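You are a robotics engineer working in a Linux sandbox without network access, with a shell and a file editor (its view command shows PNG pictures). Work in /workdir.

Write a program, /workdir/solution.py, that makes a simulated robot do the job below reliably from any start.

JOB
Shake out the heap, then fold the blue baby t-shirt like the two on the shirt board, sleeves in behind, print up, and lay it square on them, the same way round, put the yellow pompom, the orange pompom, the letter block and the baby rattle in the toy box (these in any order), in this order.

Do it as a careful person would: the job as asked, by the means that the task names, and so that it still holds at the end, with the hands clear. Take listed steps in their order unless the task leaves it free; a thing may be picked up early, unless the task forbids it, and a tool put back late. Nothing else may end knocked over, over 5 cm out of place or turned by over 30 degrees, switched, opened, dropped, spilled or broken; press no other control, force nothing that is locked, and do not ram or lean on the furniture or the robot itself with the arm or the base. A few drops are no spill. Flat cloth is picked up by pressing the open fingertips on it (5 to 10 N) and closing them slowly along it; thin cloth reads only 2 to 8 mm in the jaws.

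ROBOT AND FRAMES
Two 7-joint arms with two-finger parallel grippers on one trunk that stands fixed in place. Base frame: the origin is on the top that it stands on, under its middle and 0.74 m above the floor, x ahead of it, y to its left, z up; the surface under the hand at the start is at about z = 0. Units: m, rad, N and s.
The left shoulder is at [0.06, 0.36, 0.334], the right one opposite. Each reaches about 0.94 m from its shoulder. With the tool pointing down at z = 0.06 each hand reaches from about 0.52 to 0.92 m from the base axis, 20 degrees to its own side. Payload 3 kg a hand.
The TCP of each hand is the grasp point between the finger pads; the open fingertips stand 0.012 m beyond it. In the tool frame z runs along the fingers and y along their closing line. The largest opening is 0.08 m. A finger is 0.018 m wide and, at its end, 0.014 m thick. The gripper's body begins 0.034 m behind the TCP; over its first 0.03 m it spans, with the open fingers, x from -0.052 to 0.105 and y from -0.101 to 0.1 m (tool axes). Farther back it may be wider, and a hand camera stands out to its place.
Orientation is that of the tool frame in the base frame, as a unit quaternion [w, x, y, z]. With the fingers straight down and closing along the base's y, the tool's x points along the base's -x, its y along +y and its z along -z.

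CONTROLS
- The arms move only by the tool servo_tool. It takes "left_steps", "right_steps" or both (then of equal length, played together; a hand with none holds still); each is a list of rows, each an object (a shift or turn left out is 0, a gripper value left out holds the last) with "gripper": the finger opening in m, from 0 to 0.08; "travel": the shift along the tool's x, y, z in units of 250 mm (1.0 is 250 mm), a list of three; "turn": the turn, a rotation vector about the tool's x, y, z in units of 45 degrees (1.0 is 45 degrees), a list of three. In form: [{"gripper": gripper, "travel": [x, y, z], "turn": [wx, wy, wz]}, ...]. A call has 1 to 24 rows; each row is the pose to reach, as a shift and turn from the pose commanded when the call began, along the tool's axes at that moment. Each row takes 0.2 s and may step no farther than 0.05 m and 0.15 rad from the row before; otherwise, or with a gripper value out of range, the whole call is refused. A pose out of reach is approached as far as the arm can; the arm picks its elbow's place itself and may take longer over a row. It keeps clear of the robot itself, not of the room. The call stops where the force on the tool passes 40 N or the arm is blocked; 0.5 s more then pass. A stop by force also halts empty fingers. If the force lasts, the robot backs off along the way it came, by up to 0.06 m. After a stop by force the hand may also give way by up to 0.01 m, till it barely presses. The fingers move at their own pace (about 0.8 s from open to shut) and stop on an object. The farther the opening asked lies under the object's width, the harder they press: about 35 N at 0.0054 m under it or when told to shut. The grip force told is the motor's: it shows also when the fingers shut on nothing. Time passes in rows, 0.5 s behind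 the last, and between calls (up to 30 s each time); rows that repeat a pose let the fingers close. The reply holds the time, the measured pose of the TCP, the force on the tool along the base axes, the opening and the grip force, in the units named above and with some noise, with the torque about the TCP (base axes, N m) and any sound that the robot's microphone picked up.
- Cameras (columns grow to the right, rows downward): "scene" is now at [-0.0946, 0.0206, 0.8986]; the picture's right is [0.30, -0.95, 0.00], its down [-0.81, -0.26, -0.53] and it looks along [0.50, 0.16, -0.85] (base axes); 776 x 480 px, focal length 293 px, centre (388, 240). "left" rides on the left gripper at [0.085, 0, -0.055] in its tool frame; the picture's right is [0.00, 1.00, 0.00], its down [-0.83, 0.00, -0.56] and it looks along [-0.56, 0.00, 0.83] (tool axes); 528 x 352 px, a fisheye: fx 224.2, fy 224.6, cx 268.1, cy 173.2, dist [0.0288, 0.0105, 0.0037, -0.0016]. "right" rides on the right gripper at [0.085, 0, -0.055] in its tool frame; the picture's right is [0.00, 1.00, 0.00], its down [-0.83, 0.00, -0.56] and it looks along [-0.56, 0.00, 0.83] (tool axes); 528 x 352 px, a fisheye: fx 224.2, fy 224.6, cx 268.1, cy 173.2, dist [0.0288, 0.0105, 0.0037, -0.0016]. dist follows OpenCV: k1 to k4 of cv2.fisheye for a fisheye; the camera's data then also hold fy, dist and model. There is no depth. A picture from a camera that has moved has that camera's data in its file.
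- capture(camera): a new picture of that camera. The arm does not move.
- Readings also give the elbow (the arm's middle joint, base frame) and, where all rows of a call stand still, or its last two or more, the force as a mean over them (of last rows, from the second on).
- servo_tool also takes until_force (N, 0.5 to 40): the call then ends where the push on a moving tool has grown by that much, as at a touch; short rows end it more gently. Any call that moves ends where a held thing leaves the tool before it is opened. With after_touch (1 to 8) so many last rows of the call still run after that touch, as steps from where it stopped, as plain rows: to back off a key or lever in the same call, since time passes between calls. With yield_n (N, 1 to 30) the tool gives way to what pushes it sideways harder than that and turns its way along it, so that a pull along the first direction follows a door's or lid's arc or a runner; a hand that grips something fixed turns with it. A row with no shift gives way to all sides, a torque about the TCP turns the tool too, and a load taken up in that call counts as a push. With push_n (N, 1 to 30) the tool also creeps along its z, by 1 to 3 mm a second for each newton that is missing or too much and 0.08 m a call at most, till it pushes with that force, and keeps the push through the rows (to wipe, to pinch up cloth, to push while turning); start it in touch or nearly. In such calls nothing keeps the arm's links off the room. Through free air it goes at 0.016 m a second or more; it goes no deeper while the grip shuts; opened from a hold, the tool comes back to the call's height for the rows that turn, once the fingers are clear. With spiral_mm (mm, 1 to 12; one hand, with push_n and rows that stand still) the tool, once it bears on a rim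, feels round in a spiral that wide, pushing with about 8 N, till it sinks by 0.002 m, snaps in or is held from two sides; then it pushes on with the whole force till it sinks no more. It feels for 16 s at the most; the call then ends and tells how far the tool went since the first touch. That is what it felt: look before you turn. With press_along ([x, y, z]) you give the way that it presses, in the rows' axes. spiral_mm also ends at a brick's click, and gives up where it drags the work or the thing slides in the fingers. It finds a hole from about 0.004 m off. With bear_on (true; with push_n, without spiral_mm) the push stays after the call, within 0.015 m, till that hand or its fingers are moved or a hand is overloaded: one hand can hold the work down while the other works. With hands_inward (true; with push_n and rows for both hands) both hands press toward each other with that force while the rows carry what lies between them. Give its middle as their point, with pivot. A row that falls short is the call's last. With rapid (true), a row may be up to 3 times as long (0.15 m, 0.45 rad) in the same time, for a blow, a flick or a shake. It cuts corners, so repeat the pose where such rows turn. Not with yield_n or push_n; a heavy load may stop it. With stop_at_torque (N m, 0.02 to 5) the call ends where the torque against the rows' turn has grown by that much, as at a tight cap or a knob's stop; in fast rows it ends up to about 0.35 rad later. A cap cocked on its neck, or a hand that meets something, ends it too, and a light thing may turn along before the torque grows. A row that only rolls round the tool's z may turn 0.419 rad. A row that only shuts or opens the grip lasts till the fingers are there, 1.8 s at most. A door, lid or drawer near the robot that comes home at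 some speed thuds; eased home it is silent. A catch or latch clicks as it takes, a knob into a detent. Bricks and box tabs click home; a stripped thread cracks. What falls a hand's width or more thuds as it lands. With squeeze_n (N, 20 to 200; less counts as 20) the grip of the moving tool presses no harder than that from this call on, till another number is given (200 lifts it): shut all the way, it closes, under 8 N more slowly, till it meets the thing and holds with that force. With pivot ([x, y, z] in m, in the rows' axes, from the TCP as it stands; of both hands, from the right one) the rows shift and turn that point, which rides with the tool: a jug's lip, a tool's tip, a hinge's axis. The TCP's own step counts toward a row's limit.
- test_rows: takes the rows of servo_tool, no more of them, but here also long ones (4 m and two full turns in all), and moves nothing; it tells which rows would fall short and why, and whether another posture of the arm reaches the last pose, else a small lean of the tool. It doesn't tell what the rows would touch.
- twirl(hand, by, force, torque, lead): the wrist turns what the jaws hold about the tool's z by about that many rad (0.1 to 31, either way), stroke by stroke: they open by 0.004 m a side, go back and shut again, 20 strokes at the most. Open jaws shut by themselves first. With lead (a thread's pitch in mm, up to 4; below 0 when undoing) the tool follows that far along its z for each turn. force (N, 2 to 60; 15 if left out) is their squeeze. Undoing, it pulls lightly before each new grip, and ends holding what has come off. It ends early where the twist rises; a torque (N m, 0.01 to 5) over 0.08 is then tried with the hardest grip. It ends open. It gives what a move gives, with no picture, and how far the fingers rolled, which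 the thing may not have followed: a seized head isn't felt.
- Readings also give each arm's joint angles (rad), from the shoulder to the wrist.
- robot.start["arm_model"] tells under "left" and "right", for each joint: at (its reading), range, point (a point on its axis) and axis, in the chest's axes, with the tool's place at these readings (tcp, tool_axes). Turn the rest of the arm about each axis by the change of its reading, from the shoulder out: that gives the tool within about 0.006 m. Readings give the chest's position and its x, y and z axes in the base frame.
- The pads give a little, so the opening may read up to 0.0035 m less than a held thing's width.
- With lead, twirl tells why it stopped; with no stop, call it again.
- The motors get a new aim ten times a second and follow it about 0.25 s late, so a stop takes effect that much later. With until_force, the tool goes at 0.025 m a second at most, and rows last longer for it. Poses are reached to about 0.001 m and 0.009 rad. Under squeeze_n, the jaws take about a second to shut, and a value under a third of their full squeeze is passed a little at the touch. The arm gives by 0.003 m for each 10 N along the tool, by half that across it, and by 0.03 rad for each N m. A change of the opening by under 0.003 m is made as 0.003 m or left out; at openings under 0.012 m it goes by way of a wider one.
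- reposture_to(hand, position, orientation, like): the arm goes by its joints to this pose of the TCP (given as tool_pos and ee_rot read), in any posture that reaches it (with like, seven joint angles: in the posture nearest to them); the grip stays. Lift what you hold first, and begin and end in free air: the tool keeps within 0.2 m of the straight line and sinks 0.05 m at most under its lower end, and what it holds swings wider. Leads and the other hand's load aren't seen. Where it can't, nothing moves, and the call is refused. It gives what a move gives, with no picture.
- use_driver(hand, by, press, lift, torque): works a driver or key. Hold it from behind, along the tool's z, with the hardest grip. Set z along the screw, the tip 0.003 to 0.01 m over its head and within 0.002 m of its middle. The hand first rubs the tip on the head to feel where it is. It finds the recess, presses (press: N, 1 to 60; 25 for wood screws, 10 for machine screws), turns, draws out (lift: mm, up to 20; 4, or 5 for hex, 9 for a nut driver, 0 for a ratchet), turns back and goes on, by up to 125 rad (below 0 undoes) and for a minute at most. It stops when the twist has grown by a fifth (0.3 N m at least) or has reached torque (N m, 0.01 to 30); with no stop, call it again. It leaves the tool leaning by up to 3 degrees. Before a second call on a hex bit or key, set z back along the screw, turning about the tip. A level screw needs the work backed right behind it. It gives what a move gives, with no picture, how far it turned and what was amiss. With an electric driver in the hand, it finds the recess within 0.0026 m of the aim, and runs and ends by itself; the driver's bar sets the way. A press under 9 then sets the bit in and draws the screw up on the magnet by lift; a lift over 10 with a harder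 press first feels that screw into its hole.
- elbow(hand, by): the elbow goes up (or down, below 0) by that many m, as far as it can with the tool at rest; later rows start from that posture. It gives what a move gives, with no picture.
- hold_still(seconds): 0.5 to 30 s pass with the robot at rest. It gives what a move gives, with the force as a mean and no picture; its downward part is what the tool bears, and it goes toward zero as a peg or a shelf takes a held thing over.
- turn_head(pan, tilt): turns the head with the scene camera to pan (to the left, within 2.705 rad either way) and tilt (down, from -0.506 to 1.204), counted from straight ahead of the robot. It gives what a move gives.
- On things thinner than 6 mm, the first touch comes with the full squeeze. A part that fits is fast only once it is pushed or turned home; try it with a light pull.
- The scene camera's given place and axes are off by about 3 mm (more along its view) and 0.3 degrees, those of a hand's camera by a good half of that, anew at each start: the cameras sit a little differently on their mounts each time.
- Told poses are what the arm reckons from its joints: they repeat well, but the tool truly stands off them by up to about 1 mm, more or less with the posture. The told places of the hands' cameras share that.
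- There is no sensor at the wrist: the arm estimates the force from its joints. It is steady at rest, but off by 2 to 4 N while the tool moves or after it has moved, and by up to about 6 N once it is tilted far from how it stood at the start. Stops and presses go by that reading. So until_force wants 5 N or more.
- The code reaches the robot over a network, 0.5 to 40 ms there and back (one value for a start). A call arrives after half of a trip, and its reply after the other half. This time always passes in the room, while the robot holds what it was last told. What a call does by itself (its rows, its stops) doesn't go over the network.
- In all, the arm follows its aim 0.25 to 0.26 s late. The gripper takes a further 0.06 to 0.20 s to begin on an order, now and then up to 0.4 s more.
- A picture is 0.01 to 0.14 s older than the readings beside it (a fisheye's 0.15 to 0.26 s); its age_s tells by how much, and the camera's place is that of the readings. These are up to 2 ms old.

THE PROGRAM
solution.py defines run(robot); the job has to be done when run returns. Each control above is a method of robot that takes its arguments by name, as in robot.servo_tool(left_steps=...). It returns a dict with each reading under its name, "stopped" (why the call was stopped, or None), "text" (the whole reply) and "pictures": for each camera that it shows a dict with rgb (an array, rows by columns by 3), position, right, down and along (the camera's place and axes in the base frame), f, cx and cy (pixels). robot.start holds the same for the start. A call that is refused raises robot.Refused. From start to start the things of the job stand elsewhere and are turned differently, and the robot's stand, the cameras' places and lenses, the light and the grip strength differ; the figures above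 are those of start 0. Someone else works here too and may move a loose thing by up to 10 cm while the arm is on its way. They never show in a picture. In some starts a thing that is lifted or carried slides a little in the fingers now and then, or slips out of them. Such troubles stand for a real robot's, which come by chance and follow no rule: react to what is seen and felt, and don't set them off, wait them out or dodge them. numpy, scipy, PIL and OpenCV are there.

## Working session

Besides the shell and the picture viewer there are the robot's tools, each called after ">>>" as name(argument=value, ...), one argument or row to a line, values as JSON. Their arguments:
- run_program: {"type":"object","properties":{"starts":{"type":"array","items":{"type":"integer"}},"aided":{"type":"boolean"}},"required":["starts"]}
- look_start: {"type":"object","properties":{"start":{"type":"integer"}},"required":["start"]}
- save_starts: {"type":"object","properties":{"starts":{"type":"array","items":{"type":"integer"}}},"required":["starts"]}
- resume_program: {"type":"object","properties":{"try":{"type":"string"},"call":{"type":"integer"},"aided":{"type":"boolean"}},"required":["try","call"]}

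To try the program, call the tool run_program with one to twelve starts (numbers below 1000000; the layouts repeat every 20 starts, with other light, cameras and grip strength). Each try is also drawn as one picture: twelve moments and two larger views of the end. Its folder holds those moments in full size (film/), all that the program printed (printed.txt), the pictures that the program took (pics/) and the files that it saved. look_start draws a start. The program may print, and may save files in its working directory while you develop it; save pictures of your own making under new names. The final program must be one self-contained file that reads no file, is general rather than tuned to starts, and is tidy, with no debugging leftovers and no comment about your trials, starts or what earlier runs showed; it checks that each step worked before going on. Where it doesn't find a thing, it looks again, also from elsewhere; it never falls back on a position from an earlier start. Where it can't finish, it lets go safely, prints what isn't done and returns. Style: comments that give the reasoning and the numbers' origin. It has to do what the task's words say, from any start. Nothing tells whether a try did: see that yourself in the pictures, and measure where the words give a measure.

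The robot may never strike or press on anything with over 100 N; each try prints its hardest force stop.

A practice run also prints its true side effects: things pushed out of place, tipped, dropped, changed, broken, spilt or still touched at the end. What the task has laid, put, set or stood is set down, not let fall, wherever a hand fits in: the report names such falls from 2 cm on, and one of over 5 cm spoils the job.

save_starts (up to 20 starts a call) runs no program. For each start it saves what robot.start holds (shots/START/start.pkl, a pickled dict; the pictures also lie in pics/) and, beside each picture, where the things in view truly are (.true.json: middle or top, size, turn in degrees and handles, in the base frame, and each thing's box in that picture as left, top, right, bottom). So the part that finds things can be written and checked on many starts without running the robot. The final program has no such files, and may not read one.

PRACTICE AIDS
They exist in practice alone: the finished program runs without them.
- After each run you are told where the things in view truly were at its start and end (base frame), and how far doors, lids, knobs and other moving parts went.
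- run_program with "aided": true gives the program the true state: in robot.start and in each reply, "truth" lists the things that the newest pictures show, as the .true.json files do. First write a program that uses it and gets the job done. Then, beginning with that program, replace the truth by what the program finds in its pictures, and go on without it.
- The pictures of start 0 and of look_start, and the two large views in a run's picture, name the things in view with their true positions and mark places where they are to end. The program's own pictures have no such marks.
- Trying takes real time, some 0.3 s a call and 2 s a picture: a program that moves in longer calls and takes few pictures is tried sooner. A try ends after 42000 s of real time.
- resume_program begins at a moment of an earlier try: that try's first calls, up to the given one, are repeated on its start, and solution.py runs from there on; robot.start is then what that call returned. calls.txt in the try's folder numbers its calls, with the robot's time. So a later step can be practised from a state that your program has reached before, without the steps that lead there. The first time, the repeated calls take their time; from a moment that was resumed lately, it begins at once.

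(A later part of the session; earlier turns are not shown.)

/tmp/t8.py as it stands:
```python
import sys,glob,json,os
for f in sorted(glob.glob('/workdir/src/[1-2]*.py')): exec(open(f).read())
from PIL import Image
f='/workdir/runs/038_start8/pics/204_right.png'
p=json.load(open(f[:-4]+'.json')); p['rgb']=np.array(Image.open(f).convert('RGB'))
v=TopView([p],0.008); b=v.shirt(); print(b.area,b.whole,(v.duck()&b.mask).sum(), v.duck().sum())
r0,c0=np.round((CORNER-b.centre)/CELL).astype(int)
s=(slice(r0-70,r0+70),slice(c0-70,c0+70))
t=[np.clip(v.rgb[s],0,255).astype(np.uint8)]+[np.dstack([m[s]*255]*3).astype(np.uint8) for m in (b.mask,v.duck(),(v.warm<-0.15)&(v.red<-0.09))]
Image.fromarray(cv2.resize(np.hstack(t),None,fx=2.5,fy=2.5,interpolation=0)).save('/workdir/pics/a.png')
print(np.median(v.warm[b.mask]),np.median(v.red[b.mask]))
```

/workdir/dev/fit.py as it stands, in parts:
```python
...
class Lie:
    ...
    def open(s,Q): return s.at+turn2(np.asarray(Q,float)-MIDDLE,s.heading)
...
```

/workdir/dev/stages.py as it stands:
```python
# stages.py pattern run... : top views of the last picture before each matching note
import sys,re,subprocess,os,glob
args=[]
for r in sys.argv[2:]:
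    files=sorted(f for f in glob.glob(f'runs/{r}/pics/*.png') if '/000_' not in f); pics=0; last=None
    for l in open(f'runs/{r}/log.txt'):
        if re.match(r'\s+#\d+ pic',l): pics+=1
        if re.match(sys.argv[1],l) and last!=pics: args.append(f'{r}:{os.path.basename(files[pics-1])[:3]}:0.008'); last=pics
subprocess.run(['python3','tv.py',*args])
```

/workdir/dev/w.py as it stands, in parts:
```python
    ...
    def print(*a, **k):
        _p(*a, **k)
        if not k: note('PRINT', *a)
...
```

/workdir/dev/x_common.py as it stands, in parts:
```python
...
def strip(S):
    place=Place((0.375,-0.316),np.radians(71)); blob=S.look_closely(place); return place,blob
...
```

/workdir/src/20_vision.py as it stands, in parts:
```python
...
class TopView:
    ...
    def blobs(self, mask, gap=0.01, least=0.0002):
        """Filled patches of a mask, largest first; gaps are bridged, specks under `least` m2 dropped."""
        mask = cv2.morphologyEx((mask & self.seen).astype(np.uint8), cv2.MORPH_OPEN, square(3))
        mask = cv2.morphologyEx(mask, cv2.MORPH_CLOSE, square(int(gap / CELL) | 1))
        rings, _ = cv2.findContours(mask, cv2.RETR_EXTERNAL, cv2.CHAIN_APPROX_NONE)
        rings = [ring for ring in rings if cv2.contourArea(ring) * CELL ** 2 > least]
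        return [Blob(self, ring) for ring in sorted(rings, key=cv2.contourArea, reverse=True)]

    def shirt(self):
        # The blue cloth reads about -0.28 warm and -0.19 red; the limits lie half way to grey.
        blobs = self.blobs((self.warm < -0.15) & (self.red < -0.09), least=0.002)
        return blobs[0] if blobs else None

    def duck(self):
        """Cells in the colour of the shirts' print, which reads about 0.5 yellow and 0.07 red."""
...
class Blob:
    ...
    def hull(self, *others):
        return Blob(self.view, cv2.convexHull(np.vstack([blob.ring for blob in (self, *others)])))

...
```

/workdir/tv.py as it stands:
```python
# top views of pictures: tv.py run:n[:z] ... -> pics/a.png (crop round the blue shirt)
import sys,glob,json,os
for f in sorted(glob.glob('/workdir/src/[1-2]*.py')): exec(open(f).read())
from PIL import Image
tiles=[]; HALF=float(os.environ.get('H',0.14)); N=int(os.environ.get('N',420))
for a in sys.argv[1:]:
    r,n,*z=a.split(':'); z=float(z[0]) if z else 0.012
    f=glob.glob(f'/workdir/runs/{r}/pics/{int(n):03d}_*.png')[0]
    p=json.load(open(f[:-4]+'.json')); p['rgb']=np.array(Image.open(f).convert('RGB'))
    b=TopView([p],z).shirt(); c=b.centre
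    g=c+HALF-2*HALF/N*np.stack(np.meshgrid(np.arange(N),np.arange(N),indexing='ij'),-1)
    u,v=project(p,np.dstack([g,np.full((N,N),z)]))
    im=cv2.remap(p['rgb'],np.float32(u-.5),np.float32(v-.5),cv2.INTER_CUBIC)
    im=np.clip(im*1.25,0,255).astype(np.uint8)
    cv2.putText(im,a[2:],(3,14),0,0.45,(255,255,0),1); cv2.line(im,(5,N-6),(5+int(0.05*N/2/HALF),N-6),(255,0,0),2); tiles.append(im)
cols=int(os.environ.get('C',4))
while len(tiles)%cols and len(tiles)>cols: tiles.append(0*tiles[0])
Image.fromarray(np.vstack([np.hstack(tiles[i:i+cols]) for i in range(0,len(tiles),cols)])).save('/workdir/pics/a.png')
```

View /workdir/pics/a.png

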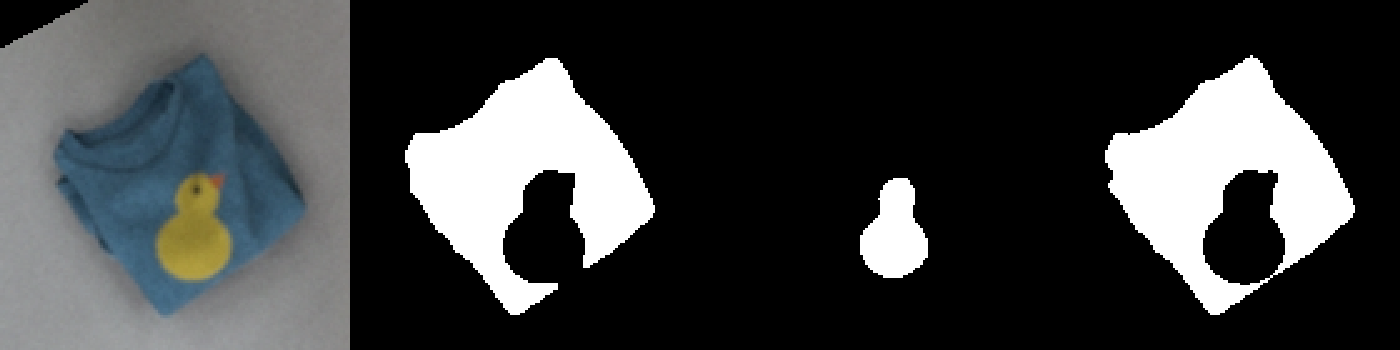

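```bash
cd /workdir; cp -r src bak/src_038; python3 - <<'E'
import re
p='src/20_vision.py'; s=open(p).read()
s=s.replace("""        return blobs[0] if blobs else None

    def duck""","""        # The print may reach up to a fold, so it counts as cloth too.
        return self.blobs(blobs[0].mask | (self.duck() & blobs[0].hull().mask))[0] if blobs else None

    def duck""")
open(p,'w').write(s)
E
python3 /tmp/t8.py
for s in 12 18 3 5 13 8; do echo == $s; python3 - $s <<'E'
import sys,re,json
last=None
for l in open(f'/workdir/runs/038_start{sys.argv[1]}/log.txt'):
    if 'truth' in l: last=json.loads(l.split('truth')[1])
    elif re.match('close|side|strip|bundle|PATTED',l) and last: print(l[:110].strip(), '| top',last['top_z'],'cz',last['centre'][2], 'open',last.get('lies_open'))
E
done
```

```text
0.023676 True 733 778
-0.28678918 -0.19453423
== 12
close: flat False area 0.0823 [ 0.428 -0.128] 207.7 costs [0.003, 0.0, 0.0, 0.0] | top 0.027 cz 0.006 open 0.9
close: flat False area 0.0838 [ 0.462 -0.129] 209.3 costs [0.001, 0.0, 0.0, 0.0] | top 0.028 cz 0.005 open 0.9
close: flat True area 0.0887 [ 0.43  -0.124] 213.1 costs [0.003, 0.0, 0.0, 0.0] | top 0.024 cz 0.004 open 0.96
side 1 edges [0.123 0.125 0.126 0.126 0.166 0.183 0.175 0.147] | top 0.024 cz 0.004 open 0.96
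side 1 edges [0.091 0.086 0.085 0.083 0.08  0.077 0.074 0.072] | top 0.027 cz 0.006 open 0.77
side 1 edges [0.071 0.076 0.081 0.082 0.082 0.08  0.078 0.076] | top 0.027 cz 0.006 open 0.75
side -1 edges [0.121 0.122 0.122 0.123 0.164 0.178 0.171 0.154] | top 0.027 cz 0.006 open 0.75
side -1 edges [0.067 0.066 0.066 0.066 0.066 0.064 0.066 0.066] | top 0.032 cz 0.008 open 0.55
strip [ 0.443 -0.129] 213.5 sides [0.331 0.151] fill 0.99 | top 0.032 cz 0.008 open 0.55
bundle [ 0.531 -0.076] 32.0 sides [0.169 0.16 ] fill 0.96 duck [-0.032  0.012] 663 grips [ 0.063 -0.068] | top 0.033 cz 0.013 open 0.29
bundle [ 0.53  -0.075] 31.8 sides [0.169 0.16 ] fill 0.97 duck [-0.032  0.012] 670 grips [ 0.064 -0.068] | top 0.033 cz 0.013 open 0.29
bundle [ 0.434 -0.356] -0.9 sides [0.167 0.178] fill 0.91 duck [-0.03   0.002] 629 grips [ 0.053 -0.067] | top 0.079 cz 0.059 open 0.3
PATTED | top 0.079 cz 0.059 open 0.3
bundle [ 0.43  -0.357] 359.6 sides [0.167 0.178] fill 0.91 duck [-0.029  0.003] 618 grips [ 0.054 -0.067] | top 0.079 cz 0.058 open 0.3
== 18
close: flat True area 0.0883 [ 0.442 -0.234] 211.4 costs [0.0, 0.0, 0.0, 0.0] | top 0.025 cz 0.004 open 0.94
side 1 edges [0.128 0.126 0.124 0.125 0.166 0.191 0.196 0.152] | top 0.025 cz 0.004 open 0.94
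side 1 edges [0.126 0.123 0.107 0.09  0.075 0.073 0.072 0.067] | top 0.029 cz 0.006 open 0.76
side 1 edges [0.074 0.08  0.078 0.076 0.075 0.073 0.072 0.068] | top 0.042 cz 0.006 open 0.72
side -1 edges [0.121 0.122 0.124 0.125 0.165 0.171 0.166 0.148] | top 0.042 cz 0.006 open 0.72
side -1 edges [0.106 0.109 0.079 0.072 0.073 0.074 0.082 0.086] | top 0.042 cz 0.009 open 0.55
side -1 edges [0.068 0.073 0.076 0.076 0.076 0.076 0.083 0.086] | top 0.042 cz 0.008 open 0.53
strip [ 0.442 -0.232] 209.4 sides [0.329 0.151] fill 0.97 | top 0.042 cz 0.008 open 0.53
bundle [ 0.536 -0.186] 27.3 sides [0.169 0.162] fill 0.92 duck [-0.037  0.005] 655 grips [ 0.066 -0.065] | top 0.042 cz 0.014 open 0.27
bundle [ 0.47  -0.124] 30.2 sides [0.167 0.166] fill 0.92 duck [-0.036  0.006] 660 grips [ 0.067 -0.066] | top 0.037 cz 0.013 open 0.28
bundle [ 0.47  -0.124] 30.5 sides [0.167 0.165] fill 0.93 duck [-0.036  0.006] 666 grips [ 0.067 -0.065] | top 0.037 cz 0.013 open 0.28
bundle [ 0.417 -0.438] 14.4 sides [0.169 0.166] fill 0.94 duck [-0.039  0.007] 628 grips [ 0.065 -0.066] | top 0.081 cz 0.058 open 0.29
PATTED | top 0.081 cz 0.058 open 0.29
bundle [ 0.406 -0.442] 15.7 sides [0.168 0.167] fill 0.94 duck [-0.039  0.008] 617 grips [ 0.067 -0.067] | top 0.084 cz 0.058 open 0.29
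== 3
close: flat True area 0.0873 [ 0.467 -0.213] 210.1 costs [0.003, 0.0, 0.0, 0.0] | top 0.036 cz 0.005 open 0.92
side 1 edges [0.128 0.128 0.128 0.128 0.131 0.15  0.158 0.157] | top 0.036 cz 0.005 open 0.92
side 1 edges [0.092 0.119 0.11  0.085 0.059 0.054 0.053 0.054] | top 0.037 cz 0.007 open 0.72
side 1 edges [0.065 0.07  0.074 0.073 0.058 0.054 0.054 0.055] | top 0.037 cz 0.007 open 0.68
side -1 edges [0.126 0.128 0.13  0.132 0.17  0.173 0.157 0.148] | top 0.037 cz 0.007 open 0.68
side -1 edges [0.098 0.098 0.067 0.059 0.055 0.054 0.055 0.055] | top 0.057 cz 0.011 open 0.46
side -1 edges [0.072 0.068 0.067 0.062 0.06  0.057 0.056 0.056] | top 0.057 cz 0.01 open 0.46
strip [ 0.468 -0.215] 209.8 sides [0.334 0.14 ] fill 0.88 | top 0.057 cz 0.01 open 0.46
bundle [ 0.564 -0.164] 35.6 sides [0.17  0.154] fill 0.93 duck [-0.033  0.009] 764 grips [ 0.058 -0.063] | top 0.042 cz 0.016 open 0.26
bundle [ 0.512 -0.084] 31.1 sides [0.17  0.155] fill 0.92 duck [-0.032  0.011] 730 grips [ 0.059 -0.062] | top 0.037 cz 0.014 open 0.26
bundle [ 0.513 -0.085] 31.1 sides [0.17  0.155] fill 0.92 duck [-0.032  0.011] 736 grips [ 0.059 -0.062] | top 0.037 cz 0.014 open 0.26
bundle [ 0.419 -0.373] 356.5 sides [0.168 0.164] fill 0.89 duck [-0.034  0.012] 707 grips [ 0.058 -0.06 ] | top 0.087 cz 0.061 open 0.27
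PATTED | top 0.087 cz 0.061 open 0.27
bundle [ 0.409 -0.374] 356.3 sides [0.169 0.164] fill 0.89 duck [-0.034  0.013] 694 grips [ 0.059 -0.059] | top 0.087 cz 0.06 open 0.27
== 5
close: flat True area 0.089 [ 0.382 -0.254] 212.1 costs [0.003, 0.0, 0.003, 0.0] | top 0.024 cz 0.004 open 0.94
side 1 edges [0.131 0.13  0.125 0.121 0.159 0.167 0.157 0.139] | top 0.024 cz 0.004 open 0.94
side 1 edges [0.122 0.117 0.084 0.074 0.071 0.069 0.065 0.063] | top 0.032 cz 0.005 open 0.77
side 1 edges [0.072 0.073 0.074 0.075 0.074 0.071 0.067 0.063] | top 0.031 cz 0.005 open 0.74
side -1 edges [0.116 0.12  0.122 0.126 0.182 0.211 0.211 0.161] | top 0.031 cz 0.005 open 0.74
side -1 edges [0.068 0.067 0.065 0.064 0.065 0.064 0.064 0.063] | top 0.027 cz 0.009 open 0.49
strip [ 0.39  -0.254] 212.2 sides [0.332 0.137] fill 0.96 | top 0.027 cz 0.009 open 0.49
strip [ 0.436 -0.218] 210.6 sides [0.328 0.14 ] fill 0.96 | top 0.027 cz 0.008 open 0.49
bundle [ 0.52  -0.161] 32.2 sides [0.158 0.156] fill 0.95 duck [-0.032  0.01 ] 677 grips [ 0.054 -0.064] | top 0.039 cz 0.014 open 0.26
bundle [ 0.473 -0.107] 20.5 sides [0.163 0.157] fill 0.93 duck [-0.031  0.008] 703 grips [ 0.053 -0.065] | top 0.036 cz 0.013 open 0.26
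bundle [ 0.473 -0.108] 20.1 sides [0.164 0.158] fill 0.93 duck [-0.032  0.008] 706 grips [ 0.053 -0.065] | top 0.036 cz 0.013 open 0.26
bundle [ 0.482 -0.397] 17.3 sides [0.17  0.155] fill 0.92 duck [-0.035  0.006] 721 grips [ 0.049 -0.063] | top 0.078 cz 0.058 open 0.27
PATTED | top 0.078 cz 0.058 open 0.27
bundle [ 0.481 -0.398] 18.3 sides [0.17  0.154] fill 0.93 duck [-0.035  0.007] 722 grips [ 0.05  -0.061] | top 0.077 cz 0.058 open 0.27
== 13
close: flat False area 0.0872 [ 0.477 -0.175] 30.2 costs [0.0, 0.0, 0.0, 0.008] | top 0.023 cz 0.004 open 0.94
close: flat False area 0.0848 [ 0.426 -0.142] 32.5 costs [0.0, 0.003, 0.0, 0.0] | top 0.028 cz 0.005 open 0.91
close: flat True area 0.0871 [ 0.473 -0.178] 26.9 costs [0.0, 0.0, 0.0, 0.01] | top 0.029 cz 0.005 open 0.93
side 1 edges [0.123 0.125 0.128 0.13  0.173 0.202 0.197 0.156] | top 0.029 cz 0.005 open 0.93
side 1 edges [0.108 0.112 0.103 0.083 0.07  0.072 0.072 0.071] | top 0.031 cz 0.006 open 0.72
side 1 edges [0.063 0.071 0.072 0.07  0.071 0.072 0.072 0.07 ] | top 0.047 cz 0.007 open 0.69
side -1 edges [0.128 0.126 0.125 0.123 0.159 0.162 0.163 0.131] | top 0.047 cz 0.007 open 0.69
side -1 edges [0.1   0.095 0.088 0.081 0.077 0.072 0.072 0.065] | top 0.047 cz 0.009 open 0.52
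side -1 edges [0.074 0.079 0.08  0.079 0.077 0.074 0.074 0.066] | top 0.047 cz 0.009 open 0.5
strip [ 0.467 -0.185] 28.7 sides [0.327 0.144] fill 0.96 | top 0.047 cz 0.009 open 0.5
bundle [ 0.373 -0.233] 205.4 sides [0.174 0.17 ] fill 0.91 duck [-0.04  -0.002] 670 grips [ 0.072 -0.065] | top 0.045 cz 0.013 open 0.29
bundle [ 0.409 -0.174] 284.0 sides [0.173 0.173] fill 0.91 duck [-0.037 -0.   ] 664 grips [ 0.073 -0.065] | top 0.043 cz 0.012 open 0.29
bundle [ 0.439 -0.124] 349.2 sides [0.172 0.174] fill 0.91 duck [-0.037  0.   ] 666 grips [ 0.073 -0.065] | top 0.043 cz 0.012 open 0.29
bundle [ 0.439 -0.124] 349.0 sides [0.172 0.174] fill 0.91 duck [-0.036  0.   ] 673 grips [ 0.073 -0.065] | top 0.043 cz 0.012 open 0.29
bundle [ 0.443 -0.396] 14.5 sides [0.17  0.189] fill 0.91 duck [-0.04   0.005] 588 grips [ 0.075 -0.059] | top 0.086 cz 0.057 open 0.31
== 8
close: flat True area 0.0869 [ 0.439 -0.167] 214.8 costs [0.003, 0.0, 0.0, 0.0] | top 0.025 cz 0.004 open 0.93
side 1 edges [0.129 0.127 0.123 0.123 0.156 0.153 0.134 0.113] | top 0.025 cz 0.004 open 0.93
side 1 edges [0.12  0.119 0.104 0.085 0.074 0.074 0.077 0.078] | top 0.029 cz 0.005 open 0.8
side 1 edges [0.072 0.073 0.07  0.074 0.074 0.074 0.076 0.078] | top 0.038 cz 0.005 open 0.76
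side -1 edges [0.124 0.125 0.127 0.13  0.182 0.207 0.208 0.167] | top 0.038 cz 0.005 open 0.76
side -1 edges [0.113 0.117 0.096 0.07  0.068 0.07  0.074 0.074] | top 0.038 cz 0.008 open 0.54
side -1 edges [0.077 0.077 0.075 0.066 0.068 0.072 0.074 0.074] | top 0.038 cz 0.008 open 0.51
strip [ 0.441 -0.165] 215.4 sides [0.324 0.146] fill 0.97 | top 0.038 cz 0.008 open 0.51
```

```bash
cd /workdir; ls runs | sed 's/_start.*//' | uniq -c | tail -22 | tr '\n' ';'; echo; for r in runs/03[4-7]_start*; do echo == $r; grep -E '^(side|strip)' $r/log.txt | head -9 | cut -c1-110; done 2>/dev/null | head -120
```

```text
      1 017;      1 018;      1 019;      6 020;      3 021;      6 022;      3 023;      1 024;      1 025;      1 026;      6 027;      1 028;      1 029;      1 030;      6 031;      1 032;      6 033;      6 034;      6 035;      6 036;      6 037;      6 038;
== runs/034_start11
== runs/034_start16
== runs/034_start18
== runs/034_start2
== runs/034_start7
== runs/034_start9
== runs/035_start0
== runs/035_start11
== runs/035_start12
== runs/035_start16
== runs/035_start2
== runs/035_start5
== runs/036_start0
== runs/036_start11
== runs/036_start14
== runs/036_start16
== runs/036_start5
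== runs/036_start6
== runs/037_start0
side 1 edges [0.125 0.127 0.127 0.129 0.13  0.146 0.155 0.155] [ 0.438 -0.183] 33.8
side 1 edges [0.069 0.074 0.086 0.097 0.112 0.129 0.139 0.13 ] [ 0.429 -0.174] 35.0
side 1 edges [0.071 0.08  0.084 0.093 0.093 0.096 0.098 0.096] [ 0.429 -0.174] 34.7
side -1 edges [0.13  0.127 0.13  0.135 0.18  0.21  0.211 0.163] [ 0.429 -0.174] 34.7
side -1 edges [0.07  0.068 0.066 0.066 0.066 0.067 0.069 0.071] [ 0.441 -0.192] 34.1
strip [ 0.001  0.332 -0.068  0.12 ]
== runs/037_start11
side 1 edges [0.133 0.132 0.13  0.128 0.166 0.198 0.197 0.148] [ 0.455 -0.256] 201.3
side 1 edges [0.113 0.107 0.091 0.088 0.083 0.082 0.091 0.094] [ 0.455 -0.264] 199.2
side 1 edges [0.088 0.089 0.088 0.086 0.081 0.08  0.088 0.09 ] [ 0.459 -0.266] 199.4
side -1 edges [0.129 0.128 0.129 0.132 0.169 0.18  0.176 0.166] [ 0.459 -0.266] 199.4
side -1 edges [0.087 0.096 0.112 0.127 0.178 0.184 0.179 0.159] [ 0.462 -0.27 ] 199.5
side -1 edges [0.099 0.104 0.103 0.105 0.104 0.1   0.105 0.107] [ 0.466 -0.279] 198.0
side -1 edges [0.086 0.09  0.099 0.102 0.102 0.1   0.103 0.106] [ 0.466 -0.277] 198.0
side -1 edges [0.091 0.093 0.095 0.107 0.111 0.114 0.12  0.122] [ 0.467 -0.285] 201.0
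side -1 edges [0.081 0.083 0.087 0.093 0.095 0.095 0.093 0.091] [ 0.462 -0.267] 199.0
== runs/037_start17
side 1 edges [0.129 0.126 0.125 0.125 0.17  0.19  0.198 0.143] [ 0.46  -0.245] 199.1
side 1 edges [0.093 0.092 0.089 0.087 0.085 0.085 0.085 0.085] [ 0.461 -0.25 ] 199.0
side -1 edges [0.128 0.128 0.129 0.13  0.163 0.175 0.16  0.149] [ 0.461 -0.25 ] 199.0
side -1 edges [0.107 0.116 0.122 0.13  0.176 0.175 0.161 0.153] [ 0.465 -0.256] 198.0
side -1 edges [0.066 0.066 0.063 0.062 0.062 0.064 0.072 0.078] [ 0.46  -0.237] 198.8
strip [ 0.002  0.33  -0.073  0.096]
== runs/037_start2
side 1 edges [0.132 0.132 0.13  0.128 0.172 0.199 0.205 0.161] [ 0.414 -0.144] 220.0
side 1 edges [0.089 0.096 0.11  0.118 0.18  0.211 0.21  0.161] [ 0.408 -0.139] 221.3
side 1 edges [0.067 0.074 0.075 0.073 0.069 0.068 0.066 0.065] [ 0.425 -0.155] 222.8
side -1 edges [0.124 0.128 0.13  0.132 0.187 0.204 0.205 0.169] [ 0.425 -0.155] 222.8
side -1 edges [0.102 0.099 0.097 0.094 0.093 0.091 0.091 0.089] [ 0.426 -0.158] 219.0
side -1 edges [0.075 0.084 0.087 0.087 0.086 0.083 0.083 0.082] [ 0.421 -0.153] 218.5
strip [ 0.002  0.331 -0.082  0.07 ]
== runs/037_start5
side 1 edges [0.131 0.131 0.125 0.12  0.147 0.157 0.159 0.14 ] [ 0.404 -0.248] 227.6
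side 1 edges [0.125 0.125 0.11  0.087 0.076 0.072 0.068 0.065] [ 0.405 -0.251] 227.2
side 1 edges [0.073 0.077 0.08  0.079 0.076 0.072 0.067 0.065] [ 0.407 -0.252] 226.0
side -1 edges [0.126 0.128 0.132 0.134 0.183 0.209 0.214 0.176] [ 0.407 -0.252] 226.0
side -1 edges [0.106 0.12  0.128 0.132 0.188 0.214 0.21  0.165] [ 0.409 -0.253] 223.5
side -1 edges [0.068 0.064 0.064 0.061 0.061 0.059 0.06  0.059] [ 0.393 -0.235] 224.8
strip [ 0.004  0.33  -0.059  0.088]
strip [ 0.004  0.33  -0.054  0.092]
strip [ 0.004  0.33  -0.054  0.093]
== runs/037_start7
side 1 edges [0.123 0.123 0.125 0.126 0.135 0.182 0.184 0.168] [ 0.43  -0.221] 26.5
side 1 edges [0.086 0.086 0.085 0.083 0.084 0.085 0.087 0.088] [ 0.423 -0.22 ] 26.7
side -1 edges [0.129 0.131 0.129 0.13  0.165 0.171 0.168 0.154] [ 0.423 -0.22 ] 26.7
side -1 edges [0.099 0.103 0.114 0.124 0.171 0.178 0.176 0.157] [ 0.418 -0.21 ] 24.0
side -1 edges [0.079 0.081 0.081 0.079 0.074 0.07  0.068 0.069] [ 0.423 -0.225] 25.8
strip [ 0.003  0.332 -0.065  0.089]
```

```bash
cd /workdir; for s in 12 18 3 5 13; do python3 - $s <<'E'
import sys,re,json,numpy as np
last=None
for l in open(f'/workdir/runs/038_start{sys.argv[1]}/log.txt'):
    if 'truth' in l: last=json.loads(l.split('truth')[1])
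    elif re.match('strip|bundle',l) and last:
        c=np.array(last['corners'])[:,:2]; print(sys.argv[1],l[:66].strip(), '| true sides',np.linalg.norm(c-np.roll(c,1,0),axis=1).round(3), last['centre'])
E
done; cat shots/0/pics/000_scene.true.json | python3 -c "
import json,sys
for t in json.load(sys.stdin):
    if 'shirt' in t['name']: print(t)"
```

```text
12 strip [ 0.443 -0.129] 213.5 sides [0.331 0.151] fill 0.99 | true sides [0.33  0.152 0.319 0.14 ] [0.438, -0.133, 0.008]
12 bundle [ 0.531 -0.076] 32.0 sides [0.169 0.16 ] fill 0.96 duck [-0 | true sides [0.158 0.159 0.165 0.145] [0.526, -0.078, 0.013]
12 bundle [ 0.53  -0.075] 31.8 sides [0.169 0.16 ] fill 0.97 duck [-0 | true sides [0.158 0.159 0.165 0.145] [0.526, -0.078, 0.013]
12 bundle [ 0.434 -0.356] -0.9 sides [0.167 0.178] fill 0.91 duck [-0 | true sides [0.158 0.142 0.156 0.179] [0.434, -0.359, 0.059]
12 bundle [ 0.43  -0.357] 359.6 sides [0.167 0.178] fill 0.91 duck [- | true sides [0.157 0.144 0.157 0.179] [0.431, -0.359, 0.058]
18 strip [ 0.442 -0.232] 209.4 sides [0.329 0.151] fill 0.97 | true sides [0.309 0.134 0.34  0.13 ] [0.439, -0.236, 0.008]
18 bundle [ 0.536 -0.186] 27.3 sides [0.169 0.162] fill 0.92 duck [-0 | true sides [0.143 0.158 0.154 0.138] [0.529, -0.185, 0.014]
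18 bundle [ 0.47  -0.124] 30.2 sides [0.167 0.166] fill 0.92 duck [-0 | true sides [0.145 0.158 0.169 0.128] [0.464, -0.123, 0.013]
18 bundle [ 0.47  -0.124] 30.5 sides [0.167 0.165] fill 0.93 duck [-0 | true sides [0.145 0.158 0.169 0.128] [0.464, -0.123, 0.013]
18 bundle [ 0.417 -0.438] 14.4 sides [0.169 0.166] fill 0.94 duck [-0 | true sides [0.15  0.145 0.165 0.142] [0.414, -0.438, 0.058]
18 bundle [ 0.406 -0.442] 15.7 sides [0.168 0.167] fill 0.94 duck [-0 | true sides [0.15  0.147 0.164 0.143] [0.403, -0.441, 0.058]
3 strip [ 0.468 -0.215] 209.8 sides [0.334 0.14 ] fill 0.88 | true sides [0.339 0.1   0.315 0.13 ] [0.459, -0.22, 0.01]
3 bundle [ 0.564 -0.164] 35.6 sides [0.17  0.154] fill 0.93 duck [-0 | true sides [0.149 0.125 0.158 0.133] [0.555, -0.164, 0.016]
3 bundle [ 0.512 -0.084] 31.1 sides [0.17  0.155] fill 0.92 duck [-0 | true sides [0.149 0.125 0.158 0.135] [0.503, -0.085, 0.014]
3 bundle [ 0.513 -0.085] 31.1 sides [0.17  0.155] fill 0.92 duck [-0 | true sides [0.149 0.125 0.158 0.135] [0.503, -0.085, 0.014]
3 bundle [ 0.419 -0.373] 356.5 sides [0.168 0.164] fill 0.89 duck [- | true sides [0.128 0.151 0.124 0.156] [0.411, -0.362, 0.061]
3 bundle [ 0.409 -0.374] 356.3 sides [0.169 0.164] fill 0.89 duck [- | true sides [0.139 0.144 0.127 0.151] [0.402, -0.364, 0.06]
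5 strip [ 0.39  -0.254] 212.2 sides [0.332 0.137] fill 0.96 | true sides [0.343 0.111 0.319 0.127] [0.386, -0.26, 0.009]
5 strip [ 0.436 -0.218] 210.6 sides [0.328 0.14 ] fill 0.96 | true sides [0.34  0.111 0.317 0.129] [0.433, -0.223, 0.008]
5 bundle [ 0.52  -0.161] 32.2 sides [0.158 0.156] fill 0.95 duck [-0 | true sides [0.154 0.138 0.143 0.144] [0.522, -0.169, 0.014]
5 bundle [ 0.473 -0.107] 20.5 sides [0.163 0.157] fill 0.93 duck [-0 | true sides [0.154 0.137 0.143 0.147] [0.472, -0.116, 0.013]
5 bundle [ 0.473 -0.108] 20.1 sides [0.164 0.158] fill 0.93 duck [-0 | true sides [0.154 0.137 0.143 0.147] [0.472, -0.116, 0.013]
5 bundle [ 0.482 -0.397] 17.3 sides [0.17  0.155] fill 0.92 duck [-0 | true sides [0.164 0.133 0.152 0.145] [0.484, -0.404, 0.058]
5 bundle [ 0.481 -0.398] 18.3 sides [0.17  0.154] fill 0.93 duck [-0 | true sides [0.165 0.135 0.153 0.145] [0.483, -0.404, 0.058]
13 strip [ 0.467 -0.185] 28.7 sides [0.327 0.144] fill 0.96 | true sides [0.313 0.13  0.334 0.112] [0.476, -0.182, 0.009]
13 bundle [ 0.373 -0.233] 205.4 sides [0.174 0.17 ] fill 0.91 duck [- | true sides [0.161 0.141 0.14  0.158] [0.387, -0.236, 0.013]
13 bundle [ 0.409 -0.174] 284.0 sides [0.173 0.173] fill 0.91 duck [- | true sides [0.157 0.163 0.139 0.144] [0.416, -0.16, 0.012]
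13 bundle [ 0.439 -0.124] 349.2 sides [0.172 0.174] fill 0.91 duck [- | true sides [0.158 0.164 0.137 0.145] [0.43, -0.112, 0.012]
13 bundle [ 0.439 -0.124] 349.0 sides [0.172 0.174] fill 0.91 duck [- | true sides [0.158 0.164 0.137 0.145] [0.43, -0.112, 0.012]
13 bundle [ 0.443 -0.396] 14.5 sides [0.17  0.189] fill 0.91 duck [-0 | true sides [0.16  0.145 0.155 0.169] [0.437, -0.389, 0.057]Traceback (most recent call last):
  File "<string>", line 4, in <module>
    if 'shirt' in t['name']: print(t)
                  ~^^^^^^^^
TypeError: string indices must be integers, not 'str'
```

```bash
cd /workdir; H=0.2 N=320 C=5 python3 dev/stages.py 'side' 038_start3 038_start12 038_start5 038_start13
```

```text
(no output)
```

View /workdir/pics/a.png

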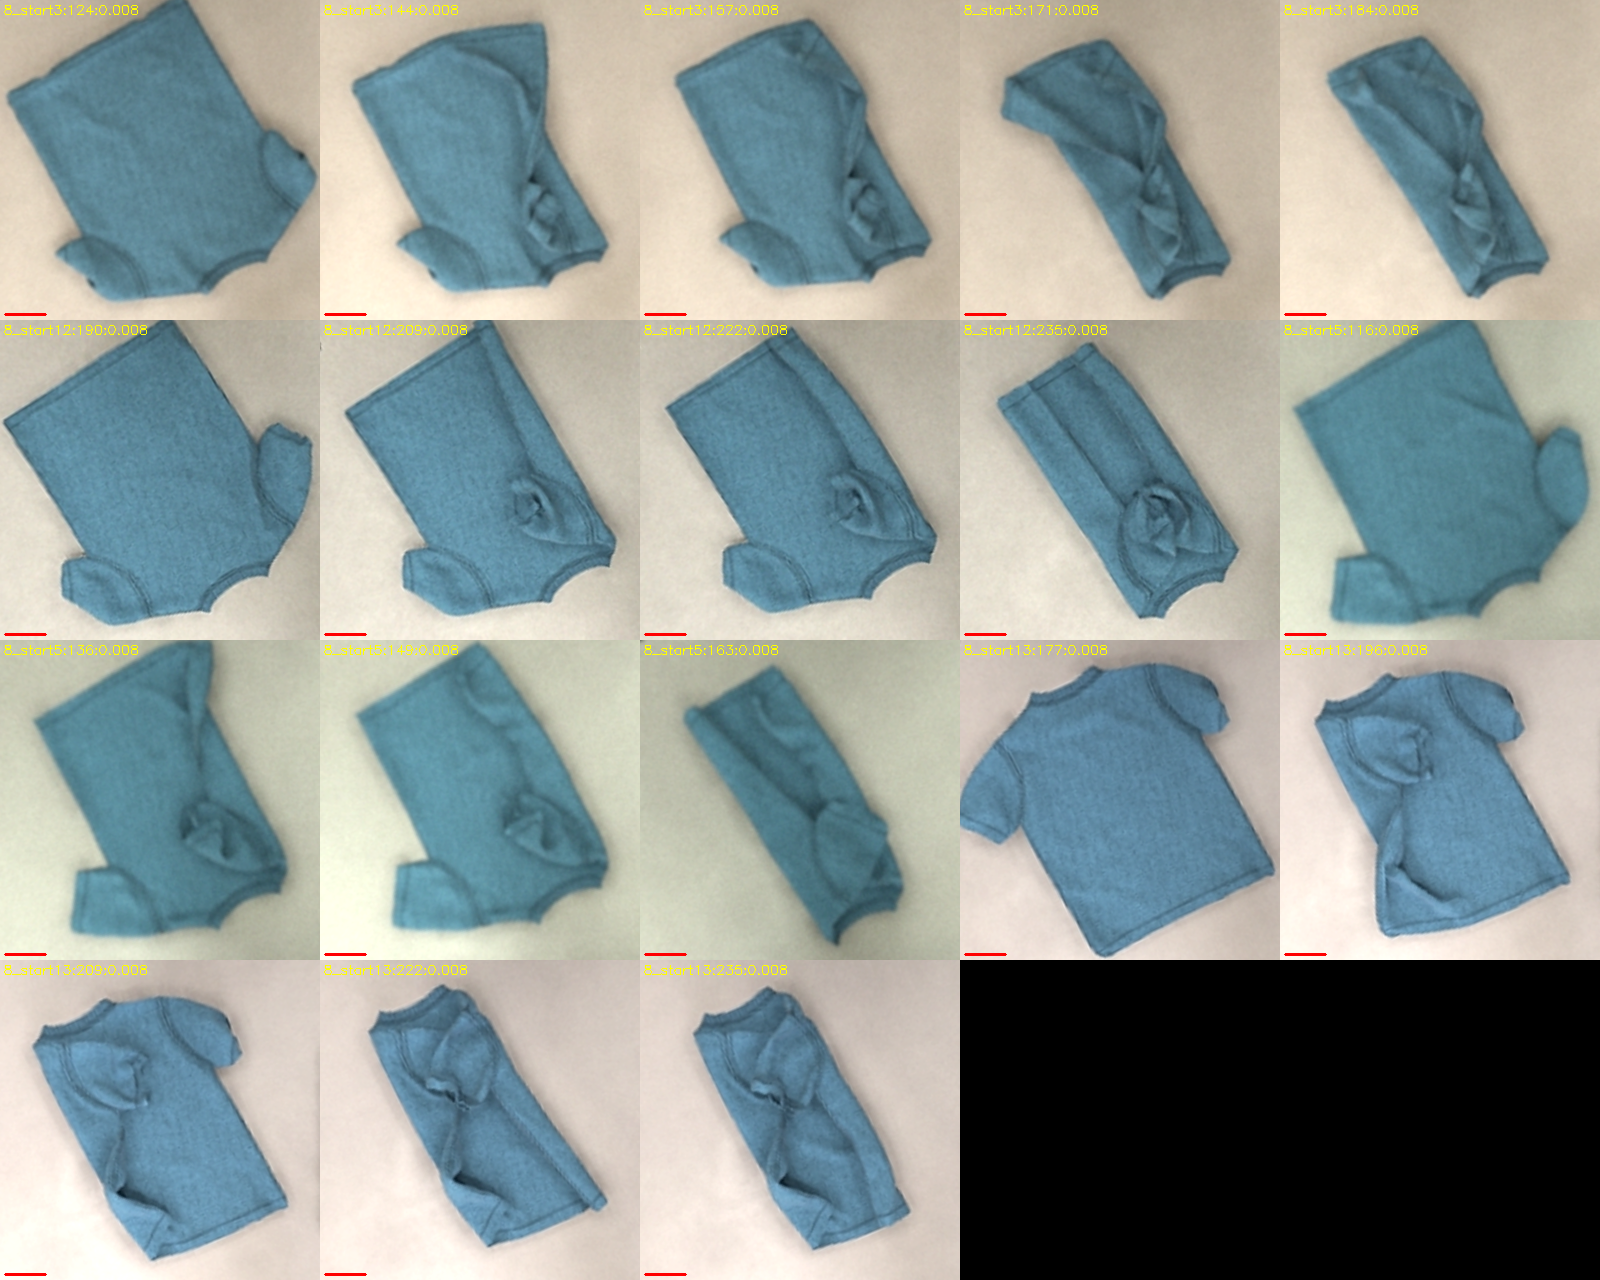

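```bash
cd /workdir; H=0.2 N=270 C=6 python3 dev/stages.py 'side' 037_start2 037_start17 037_start5 037_start7 037_start0; for s in 2 17 5 7 0; do python3 - $s <<'E'
import sys,re,json
last=None
for l in open(f'/workdir/runs/037_start{sys.argv[1]}/log.txt'):
    if 'truth' in l: last=json.loads(l.split('truth')[1])
    elif re.match('side',l) and last: print(sys.argv[1],l[:66].strip(), '| top',last['top_z'])
E
done
```

```text
2 side 1 edges [0.132 0.132 0.13  0.128 0.172 0.199 0.205 0.161] [ 0 | top 0.021
2 side 1 edges [0.089 0.096 0.11  0.118 0.18  0.211 0.21  0.161] [ 0 | top 0.028
2 side 1 edges [0.067 0.074 0.075 0.073 0.069 0.068 0.066 0.065] [ 0 | top 0.031
2 side -1 edges [0.124 0.128 0.13  0.132 0.187 0.204 0.205 0.169] [ | top 0.031
2 side -1 edges [0.102 0.099 0.097 0.094 0.093 0.091 0.091 0.089] [ | top 0.032
2 side -1 edges [0.075 0.084 0.087 0.087 0.086 0.083 0.083 0.082] [ | top 0.032
17 side 1 edges [0.129 0.126 0.125 0.125 0.17  0.19  0.198 0.143] [ 0 | top 0.027
17 side 1 edges [0.093 0.092 0.089 0.087 0.085 0.085 0.085 0.085] [ 0 | top 0.027
17 side -1 edges [0.128 0.128 0.129 0.13  0.163 0.175 0.16  0.149] [ | top 0.027
17 side -1 edges [0.107 0.116 0.122 0.13  0.176 0.175 0.161 0.153] [ | top 0.027
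17 side -1 edges [0.066 0.066 0.063 0.062 0.062 0.064 0.072 0.078] [ | top 0.033
5 side 1 edges [0.131 0.131 0.125 0.12  0.147 0.157 0.159 0.14 ] [ 0 | top 0.026
5 side 1 edges [0.125 0.125 0.11  0.087 0.076 0.072 0.068 0.065] [ 0 | top 0.033
5 side 1 edges [0.073 0.077 0.08  0.079 0.076 0.072 0.067 0.065] [ 0 | top 0.032
5 side -1 edges [0.126 0.128 0.132 0.134 0.183 0.209 0.214 0.176] [ | top 0.032
5 side -1 edges [0.106 0.12  0.128 0.132 0.188 0.214 0.21  0.165] [ | top 0.032
5 side -1 edges [0.068 0.064 0.064 0.061 0.061 0.059 0.06  0.059] [ | top 0.037
7 side 1 edges [0.123 0.123 0.125 0.126 0.135 0.182 0.184 0.168] [ 0 | top 0.028
7 side 1 edges [0.086 0.086 0.085 0.083 0.084 0.085 0.087 0.088] [ 0 | top 0.026
7 side -1 edges [0.129 0.131 0.129 0.13  0.165 0.171 0.168 0.154] [ | top 0.026
7 side -1 edges [0.099 0.103 0.114 0.124 0.171 0.178 0.176 0.157] [ | top 0.032
7 side -1 edges [0.079 0.081 0.081 0.079 0.074 0.07  0.068 0.069] [ | top 0.038
0 side 1 edges [0.125 0.127 0.127 0.129 0.13  0.146 0.155 0.155] [ 0 | top 0.029
0 side 1 edges [0.069 0.074 0.086 0.097 0.112 0.129 0.139 0.13 ] [ 0 | top 0.029
0 side 1 edges [0.071 0.08  0.084 0.093 0.093 0.096 0.098 0.096] [ 0 | top 0.032
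0 side -1 edges [0.13  0.127 0.13  0.135 0.18  0.21  0.211 0.163] [ | top 0.032
0 side -1 edges [0.07  0.068 0.066 0.066 0.066 0.067 0.069 0.071] [ | top 0.032
```

View /workdir/pics/a.png

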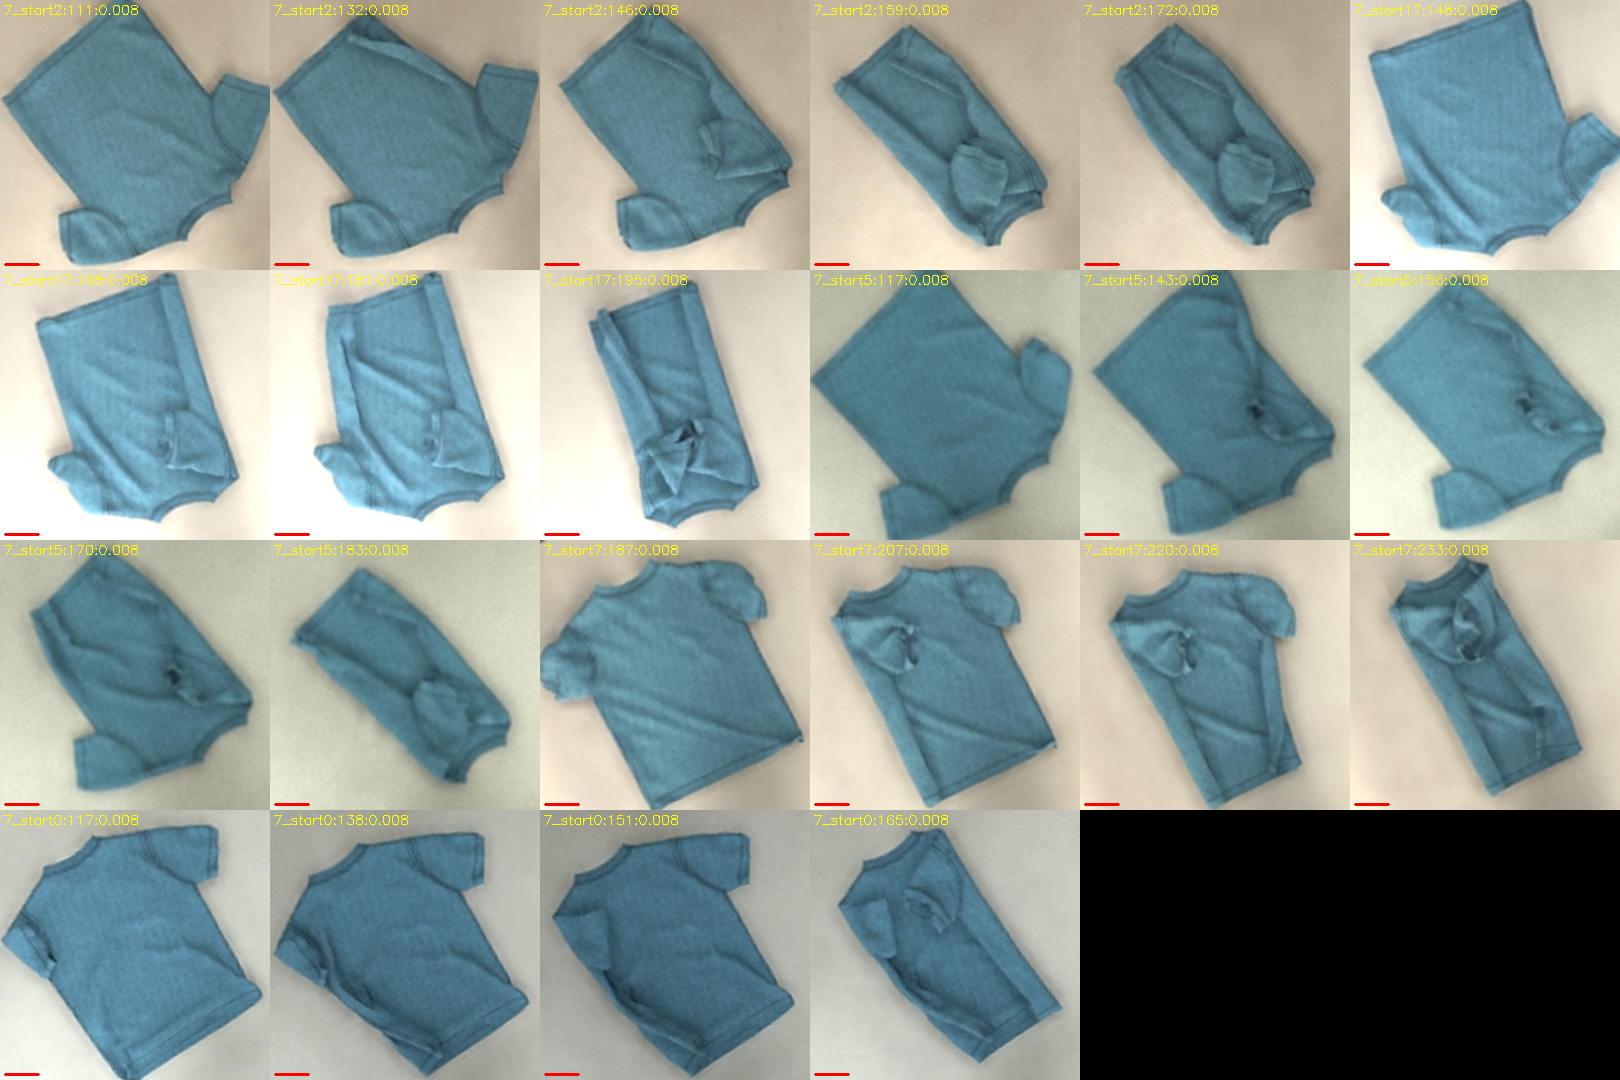

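```bash
cd /workdir; for r in runs/03[3-6]_start*; do echo == $r; grep -E '^(close|fold|strip|bundle|SETBACK|PRINT|FAILED|stretch)' $r/log.txt | cut -c1-130 | head -12; done 2>/dev/null | cut -c1-130 | head -190
```

```text
== runs/033_start11
SETBACK the shirt board is out of reach
SETBACK the shirt board is out of reach
SETBACK the shirt board is out of reach
SETBACK the shirt board is out of reach
FAILED Traceback (most recent call last):
== runs/033_start16
FAILED Traceback (most recent call last):
== runs/033_start18
== runs/033_start2
== runs/033_start7
== runs/033_start8
== runs/034_start11
FAILED e(B.aside(),0.035,heap); B.slide(Place((0.41,min(by-0.225,-0.36)),np.pi),0.025,heap,(Place((0.42,by),0),(0.18,0.17),0.05));
== runs/034_start16
SETBACK the fingers did not get down beside the shirt board
SETBACK the fingers did not get down beside the shirt board
SETBACK the fingers did not get down beside the shirt board
SETBACK the fingers did not get down beside the shirt board
SETBACK the fingers did not get down beside the shirt board
SETBACK the fingers did not get down beside the shirt board
FAILED , line 1886, in run
== runs/034_start18
== runs/034_start2
FAILED Traceback (most recent call last):
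== runs/034_start7
== runs/034_start9
== runs/035_start0
== runs/035_start11
== runs/035_start12
== runs/035_start16
== runs/035_start2
FAILED Traceback (most recent call last):
== runs/035_start5
== runs/036_start0
== runs/036_start11
== runs/036_start14
== runs/036_start16
== runs/036_start5
SETBACK the hands did not get where they were sent: stopped in row 3 (right hand): the force on the tool passed its limit at 40 N 
== runs/036_start6
```

```bash
cd /workdir; for r in runs/02[0-9]_start* runs/03[0-2]_start*; do n=$(grep -cE 'fold' $r/log.txt 2>/dev/null); [ "${n:-0}" -gt 0 ] && { echo == $r; grep -vE '^ +(#|truth|WHY)' $r/log.txt | grep -E 'fold|SETBACK|strip|side' | cut -c1-150 | head -8; }; done | head -120; ls dev; cat dev/t_land.py
```

```text
== runs/025_start16
strip -0.004496322687799659 0.33148458953516463 -0.07114594080745168 0.06288553025022042
fold leans [-0.24, -0.34]
bundle [ 0.398 -0.253] 248.5 sides [0.161 0.142] fill 0.97
bundle [ 0.427 -0.185] 281.7 sides [0.169 0.207] fill 0.67
bundle [ 0.426 -0.101] 357.9 sides [0.163 0.167] fill 0.55
== runs/027_start0
SETBACK the edge of the shirt is no longer where it was seen
fold leans [0.0, -0.34]
side 1 edges [0.083 0.083 0.079 0.073 0.071] length [-0.002  0.334]
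fold leans [0.12, 0.0]
side -1 edges [0.08  0.077 0.074 0.072 0.074] length [-0.003  0.334]
strip -0.002641379430171214 0.3343508130110305 -0.07376999818396261 0.07133032263993748
fold leans [-0.34, 0.12]
bundle [ 0.304 -0.158] 161.2 sides [0.175 0.163] fill 0.96 duck [-0.027  0.011] 679
== runs/027_start18
fold leans [0.0, -0.34]
side 1 edges [0.079 0.08  0.078 0.076 0.082] length [-0.008  0.333]
fold leans [0.12, 0.12]
side -1 edges [0.084 0.078 0.078 0.081 0.088] length [-0.006  0.332]
strip -0.005659848758486702 0.33211875476954145 -0.08743901592039004 0.09014481017198862
fold leans [0.0, -0.12]
SETBACK the hands did not get where they were sent: None
FAILED the shirt does not lie neatly folded on the pile
== runs/027_start2
fold leans [0.34, -0.12]
side 1 edges [0.076 0.073 0.072 0.073 0.074] length [-0.006  0.334]
fold leans [0.0, 0.12]
side -1 edges [0.075 0.078 0.079 0.079 0.085] length [-0.007  0.334]
strip -0.007029229933424689 0.3341790034615494 -0.084509936637965 0.07263579312474476
fold leans [0.0, -0.12]
SETBACK a hand did not get down to the cloth
FAILED the shirt does not lie neatly folded on the pile
== runs/027_start3
fold leans [0.0, 0.24]
SETBACK the hands did not get where they were sent: None
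FAILED the shirt does not lie neatly folded on the pile
== runs/027_start7
fold leans [-0.12, 0.0]
side 1 edges [0.084 0.087 0.085 0.087 0.09 ] length [-0.001  0.334]
fold leans [-0.24, 0.12]
SETBACK a hand did not get down to the cloth
FAILED the shirt does not lie neatly folded on the pile
== runs/027_start8
SETBACK the hands did not get where they were sent: None
fold leans [0.0, 0.12]
SETBACK the hands did not get where they were sent: stopped in row 3 (left hand): the force on the tool passed its limit at 59 N (the readings are fro
FAILED the shirt does not lie neatly folded on the pile
base.py
e1.py
e10.py
e11.py
e12.py
e13.py
e2.py
e3.py
e4.py
e5.py
e6.py
e7.py
e8.py
e9.py
fit.py
kin.py
log.py
m_stack.py
piles.py
r35.py
stages.py
t_13.py
t_blk.py
t_brk.py
t_cap.py
t_cap2.py
t_cap3.py
t_chk.py
t_cross.py
t_d2.py
t_data.py
t_dock.py
t_edge.py
t_fit2.py
t_flat.py
t_land.py
t_mock.py
t_pile.py
t_post.py
t_push.py
t_sw.py
t_tow.py
vis0.py
w.py
x.py
x1.py
x_common.py
exec(open('/workdir/t_plan.py').read().split("if __name__")[0])
fmt=lambda c,p:f'{np.sqrt(c)*1000:3.0f} {p.world((0.17,0))[0]:.2f},{p.world((0.17,0))[1]:5.2f} {np.degrees(p.heading):3.0f}'
for s in map(int,sys.argv[1:]):
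    d=desk(s); d.place_pile(Board(None,d).aside()); P=Planner(d); t=time.time(); out=f'{s:2d} by {d.box.at[1]:.2f} w {d.wall:.2f}'
    poses={'left':Pose((0.3,d.lane+0.22),0.36,0.9-np.pi/2),'right':Pose((0.6,d.lane-0.02),0.36,0.9)}
    c,p,e,w=P.landings(DIAGONAL,DIAGONAL.grips,poses)[0]; out+=' str '+fmt(c-ROUND_COST,p)+f' way {np.degrees(bearing(w)):4.0f}'
    for hold in (SHOULDERS,HEM):
        p0=Place((0.28,d.lane-0.05),0); c,ranked,grips=P.takings(p0,hold)[0]
        for up in (False,True):
            c,q,e,w=P.landings(hold,grips,ranked[0],up)[0]
            out+=f' |{"SH"[hold is HEM]}{int(up)} '+fmt(c,q)+' f'+','.join(f'{np.sqrt(P.fold(*f)[0])*1000:.0f}' for f in side_folds(q))
    print(out,round(time.time()-t,1),flush=True)
```

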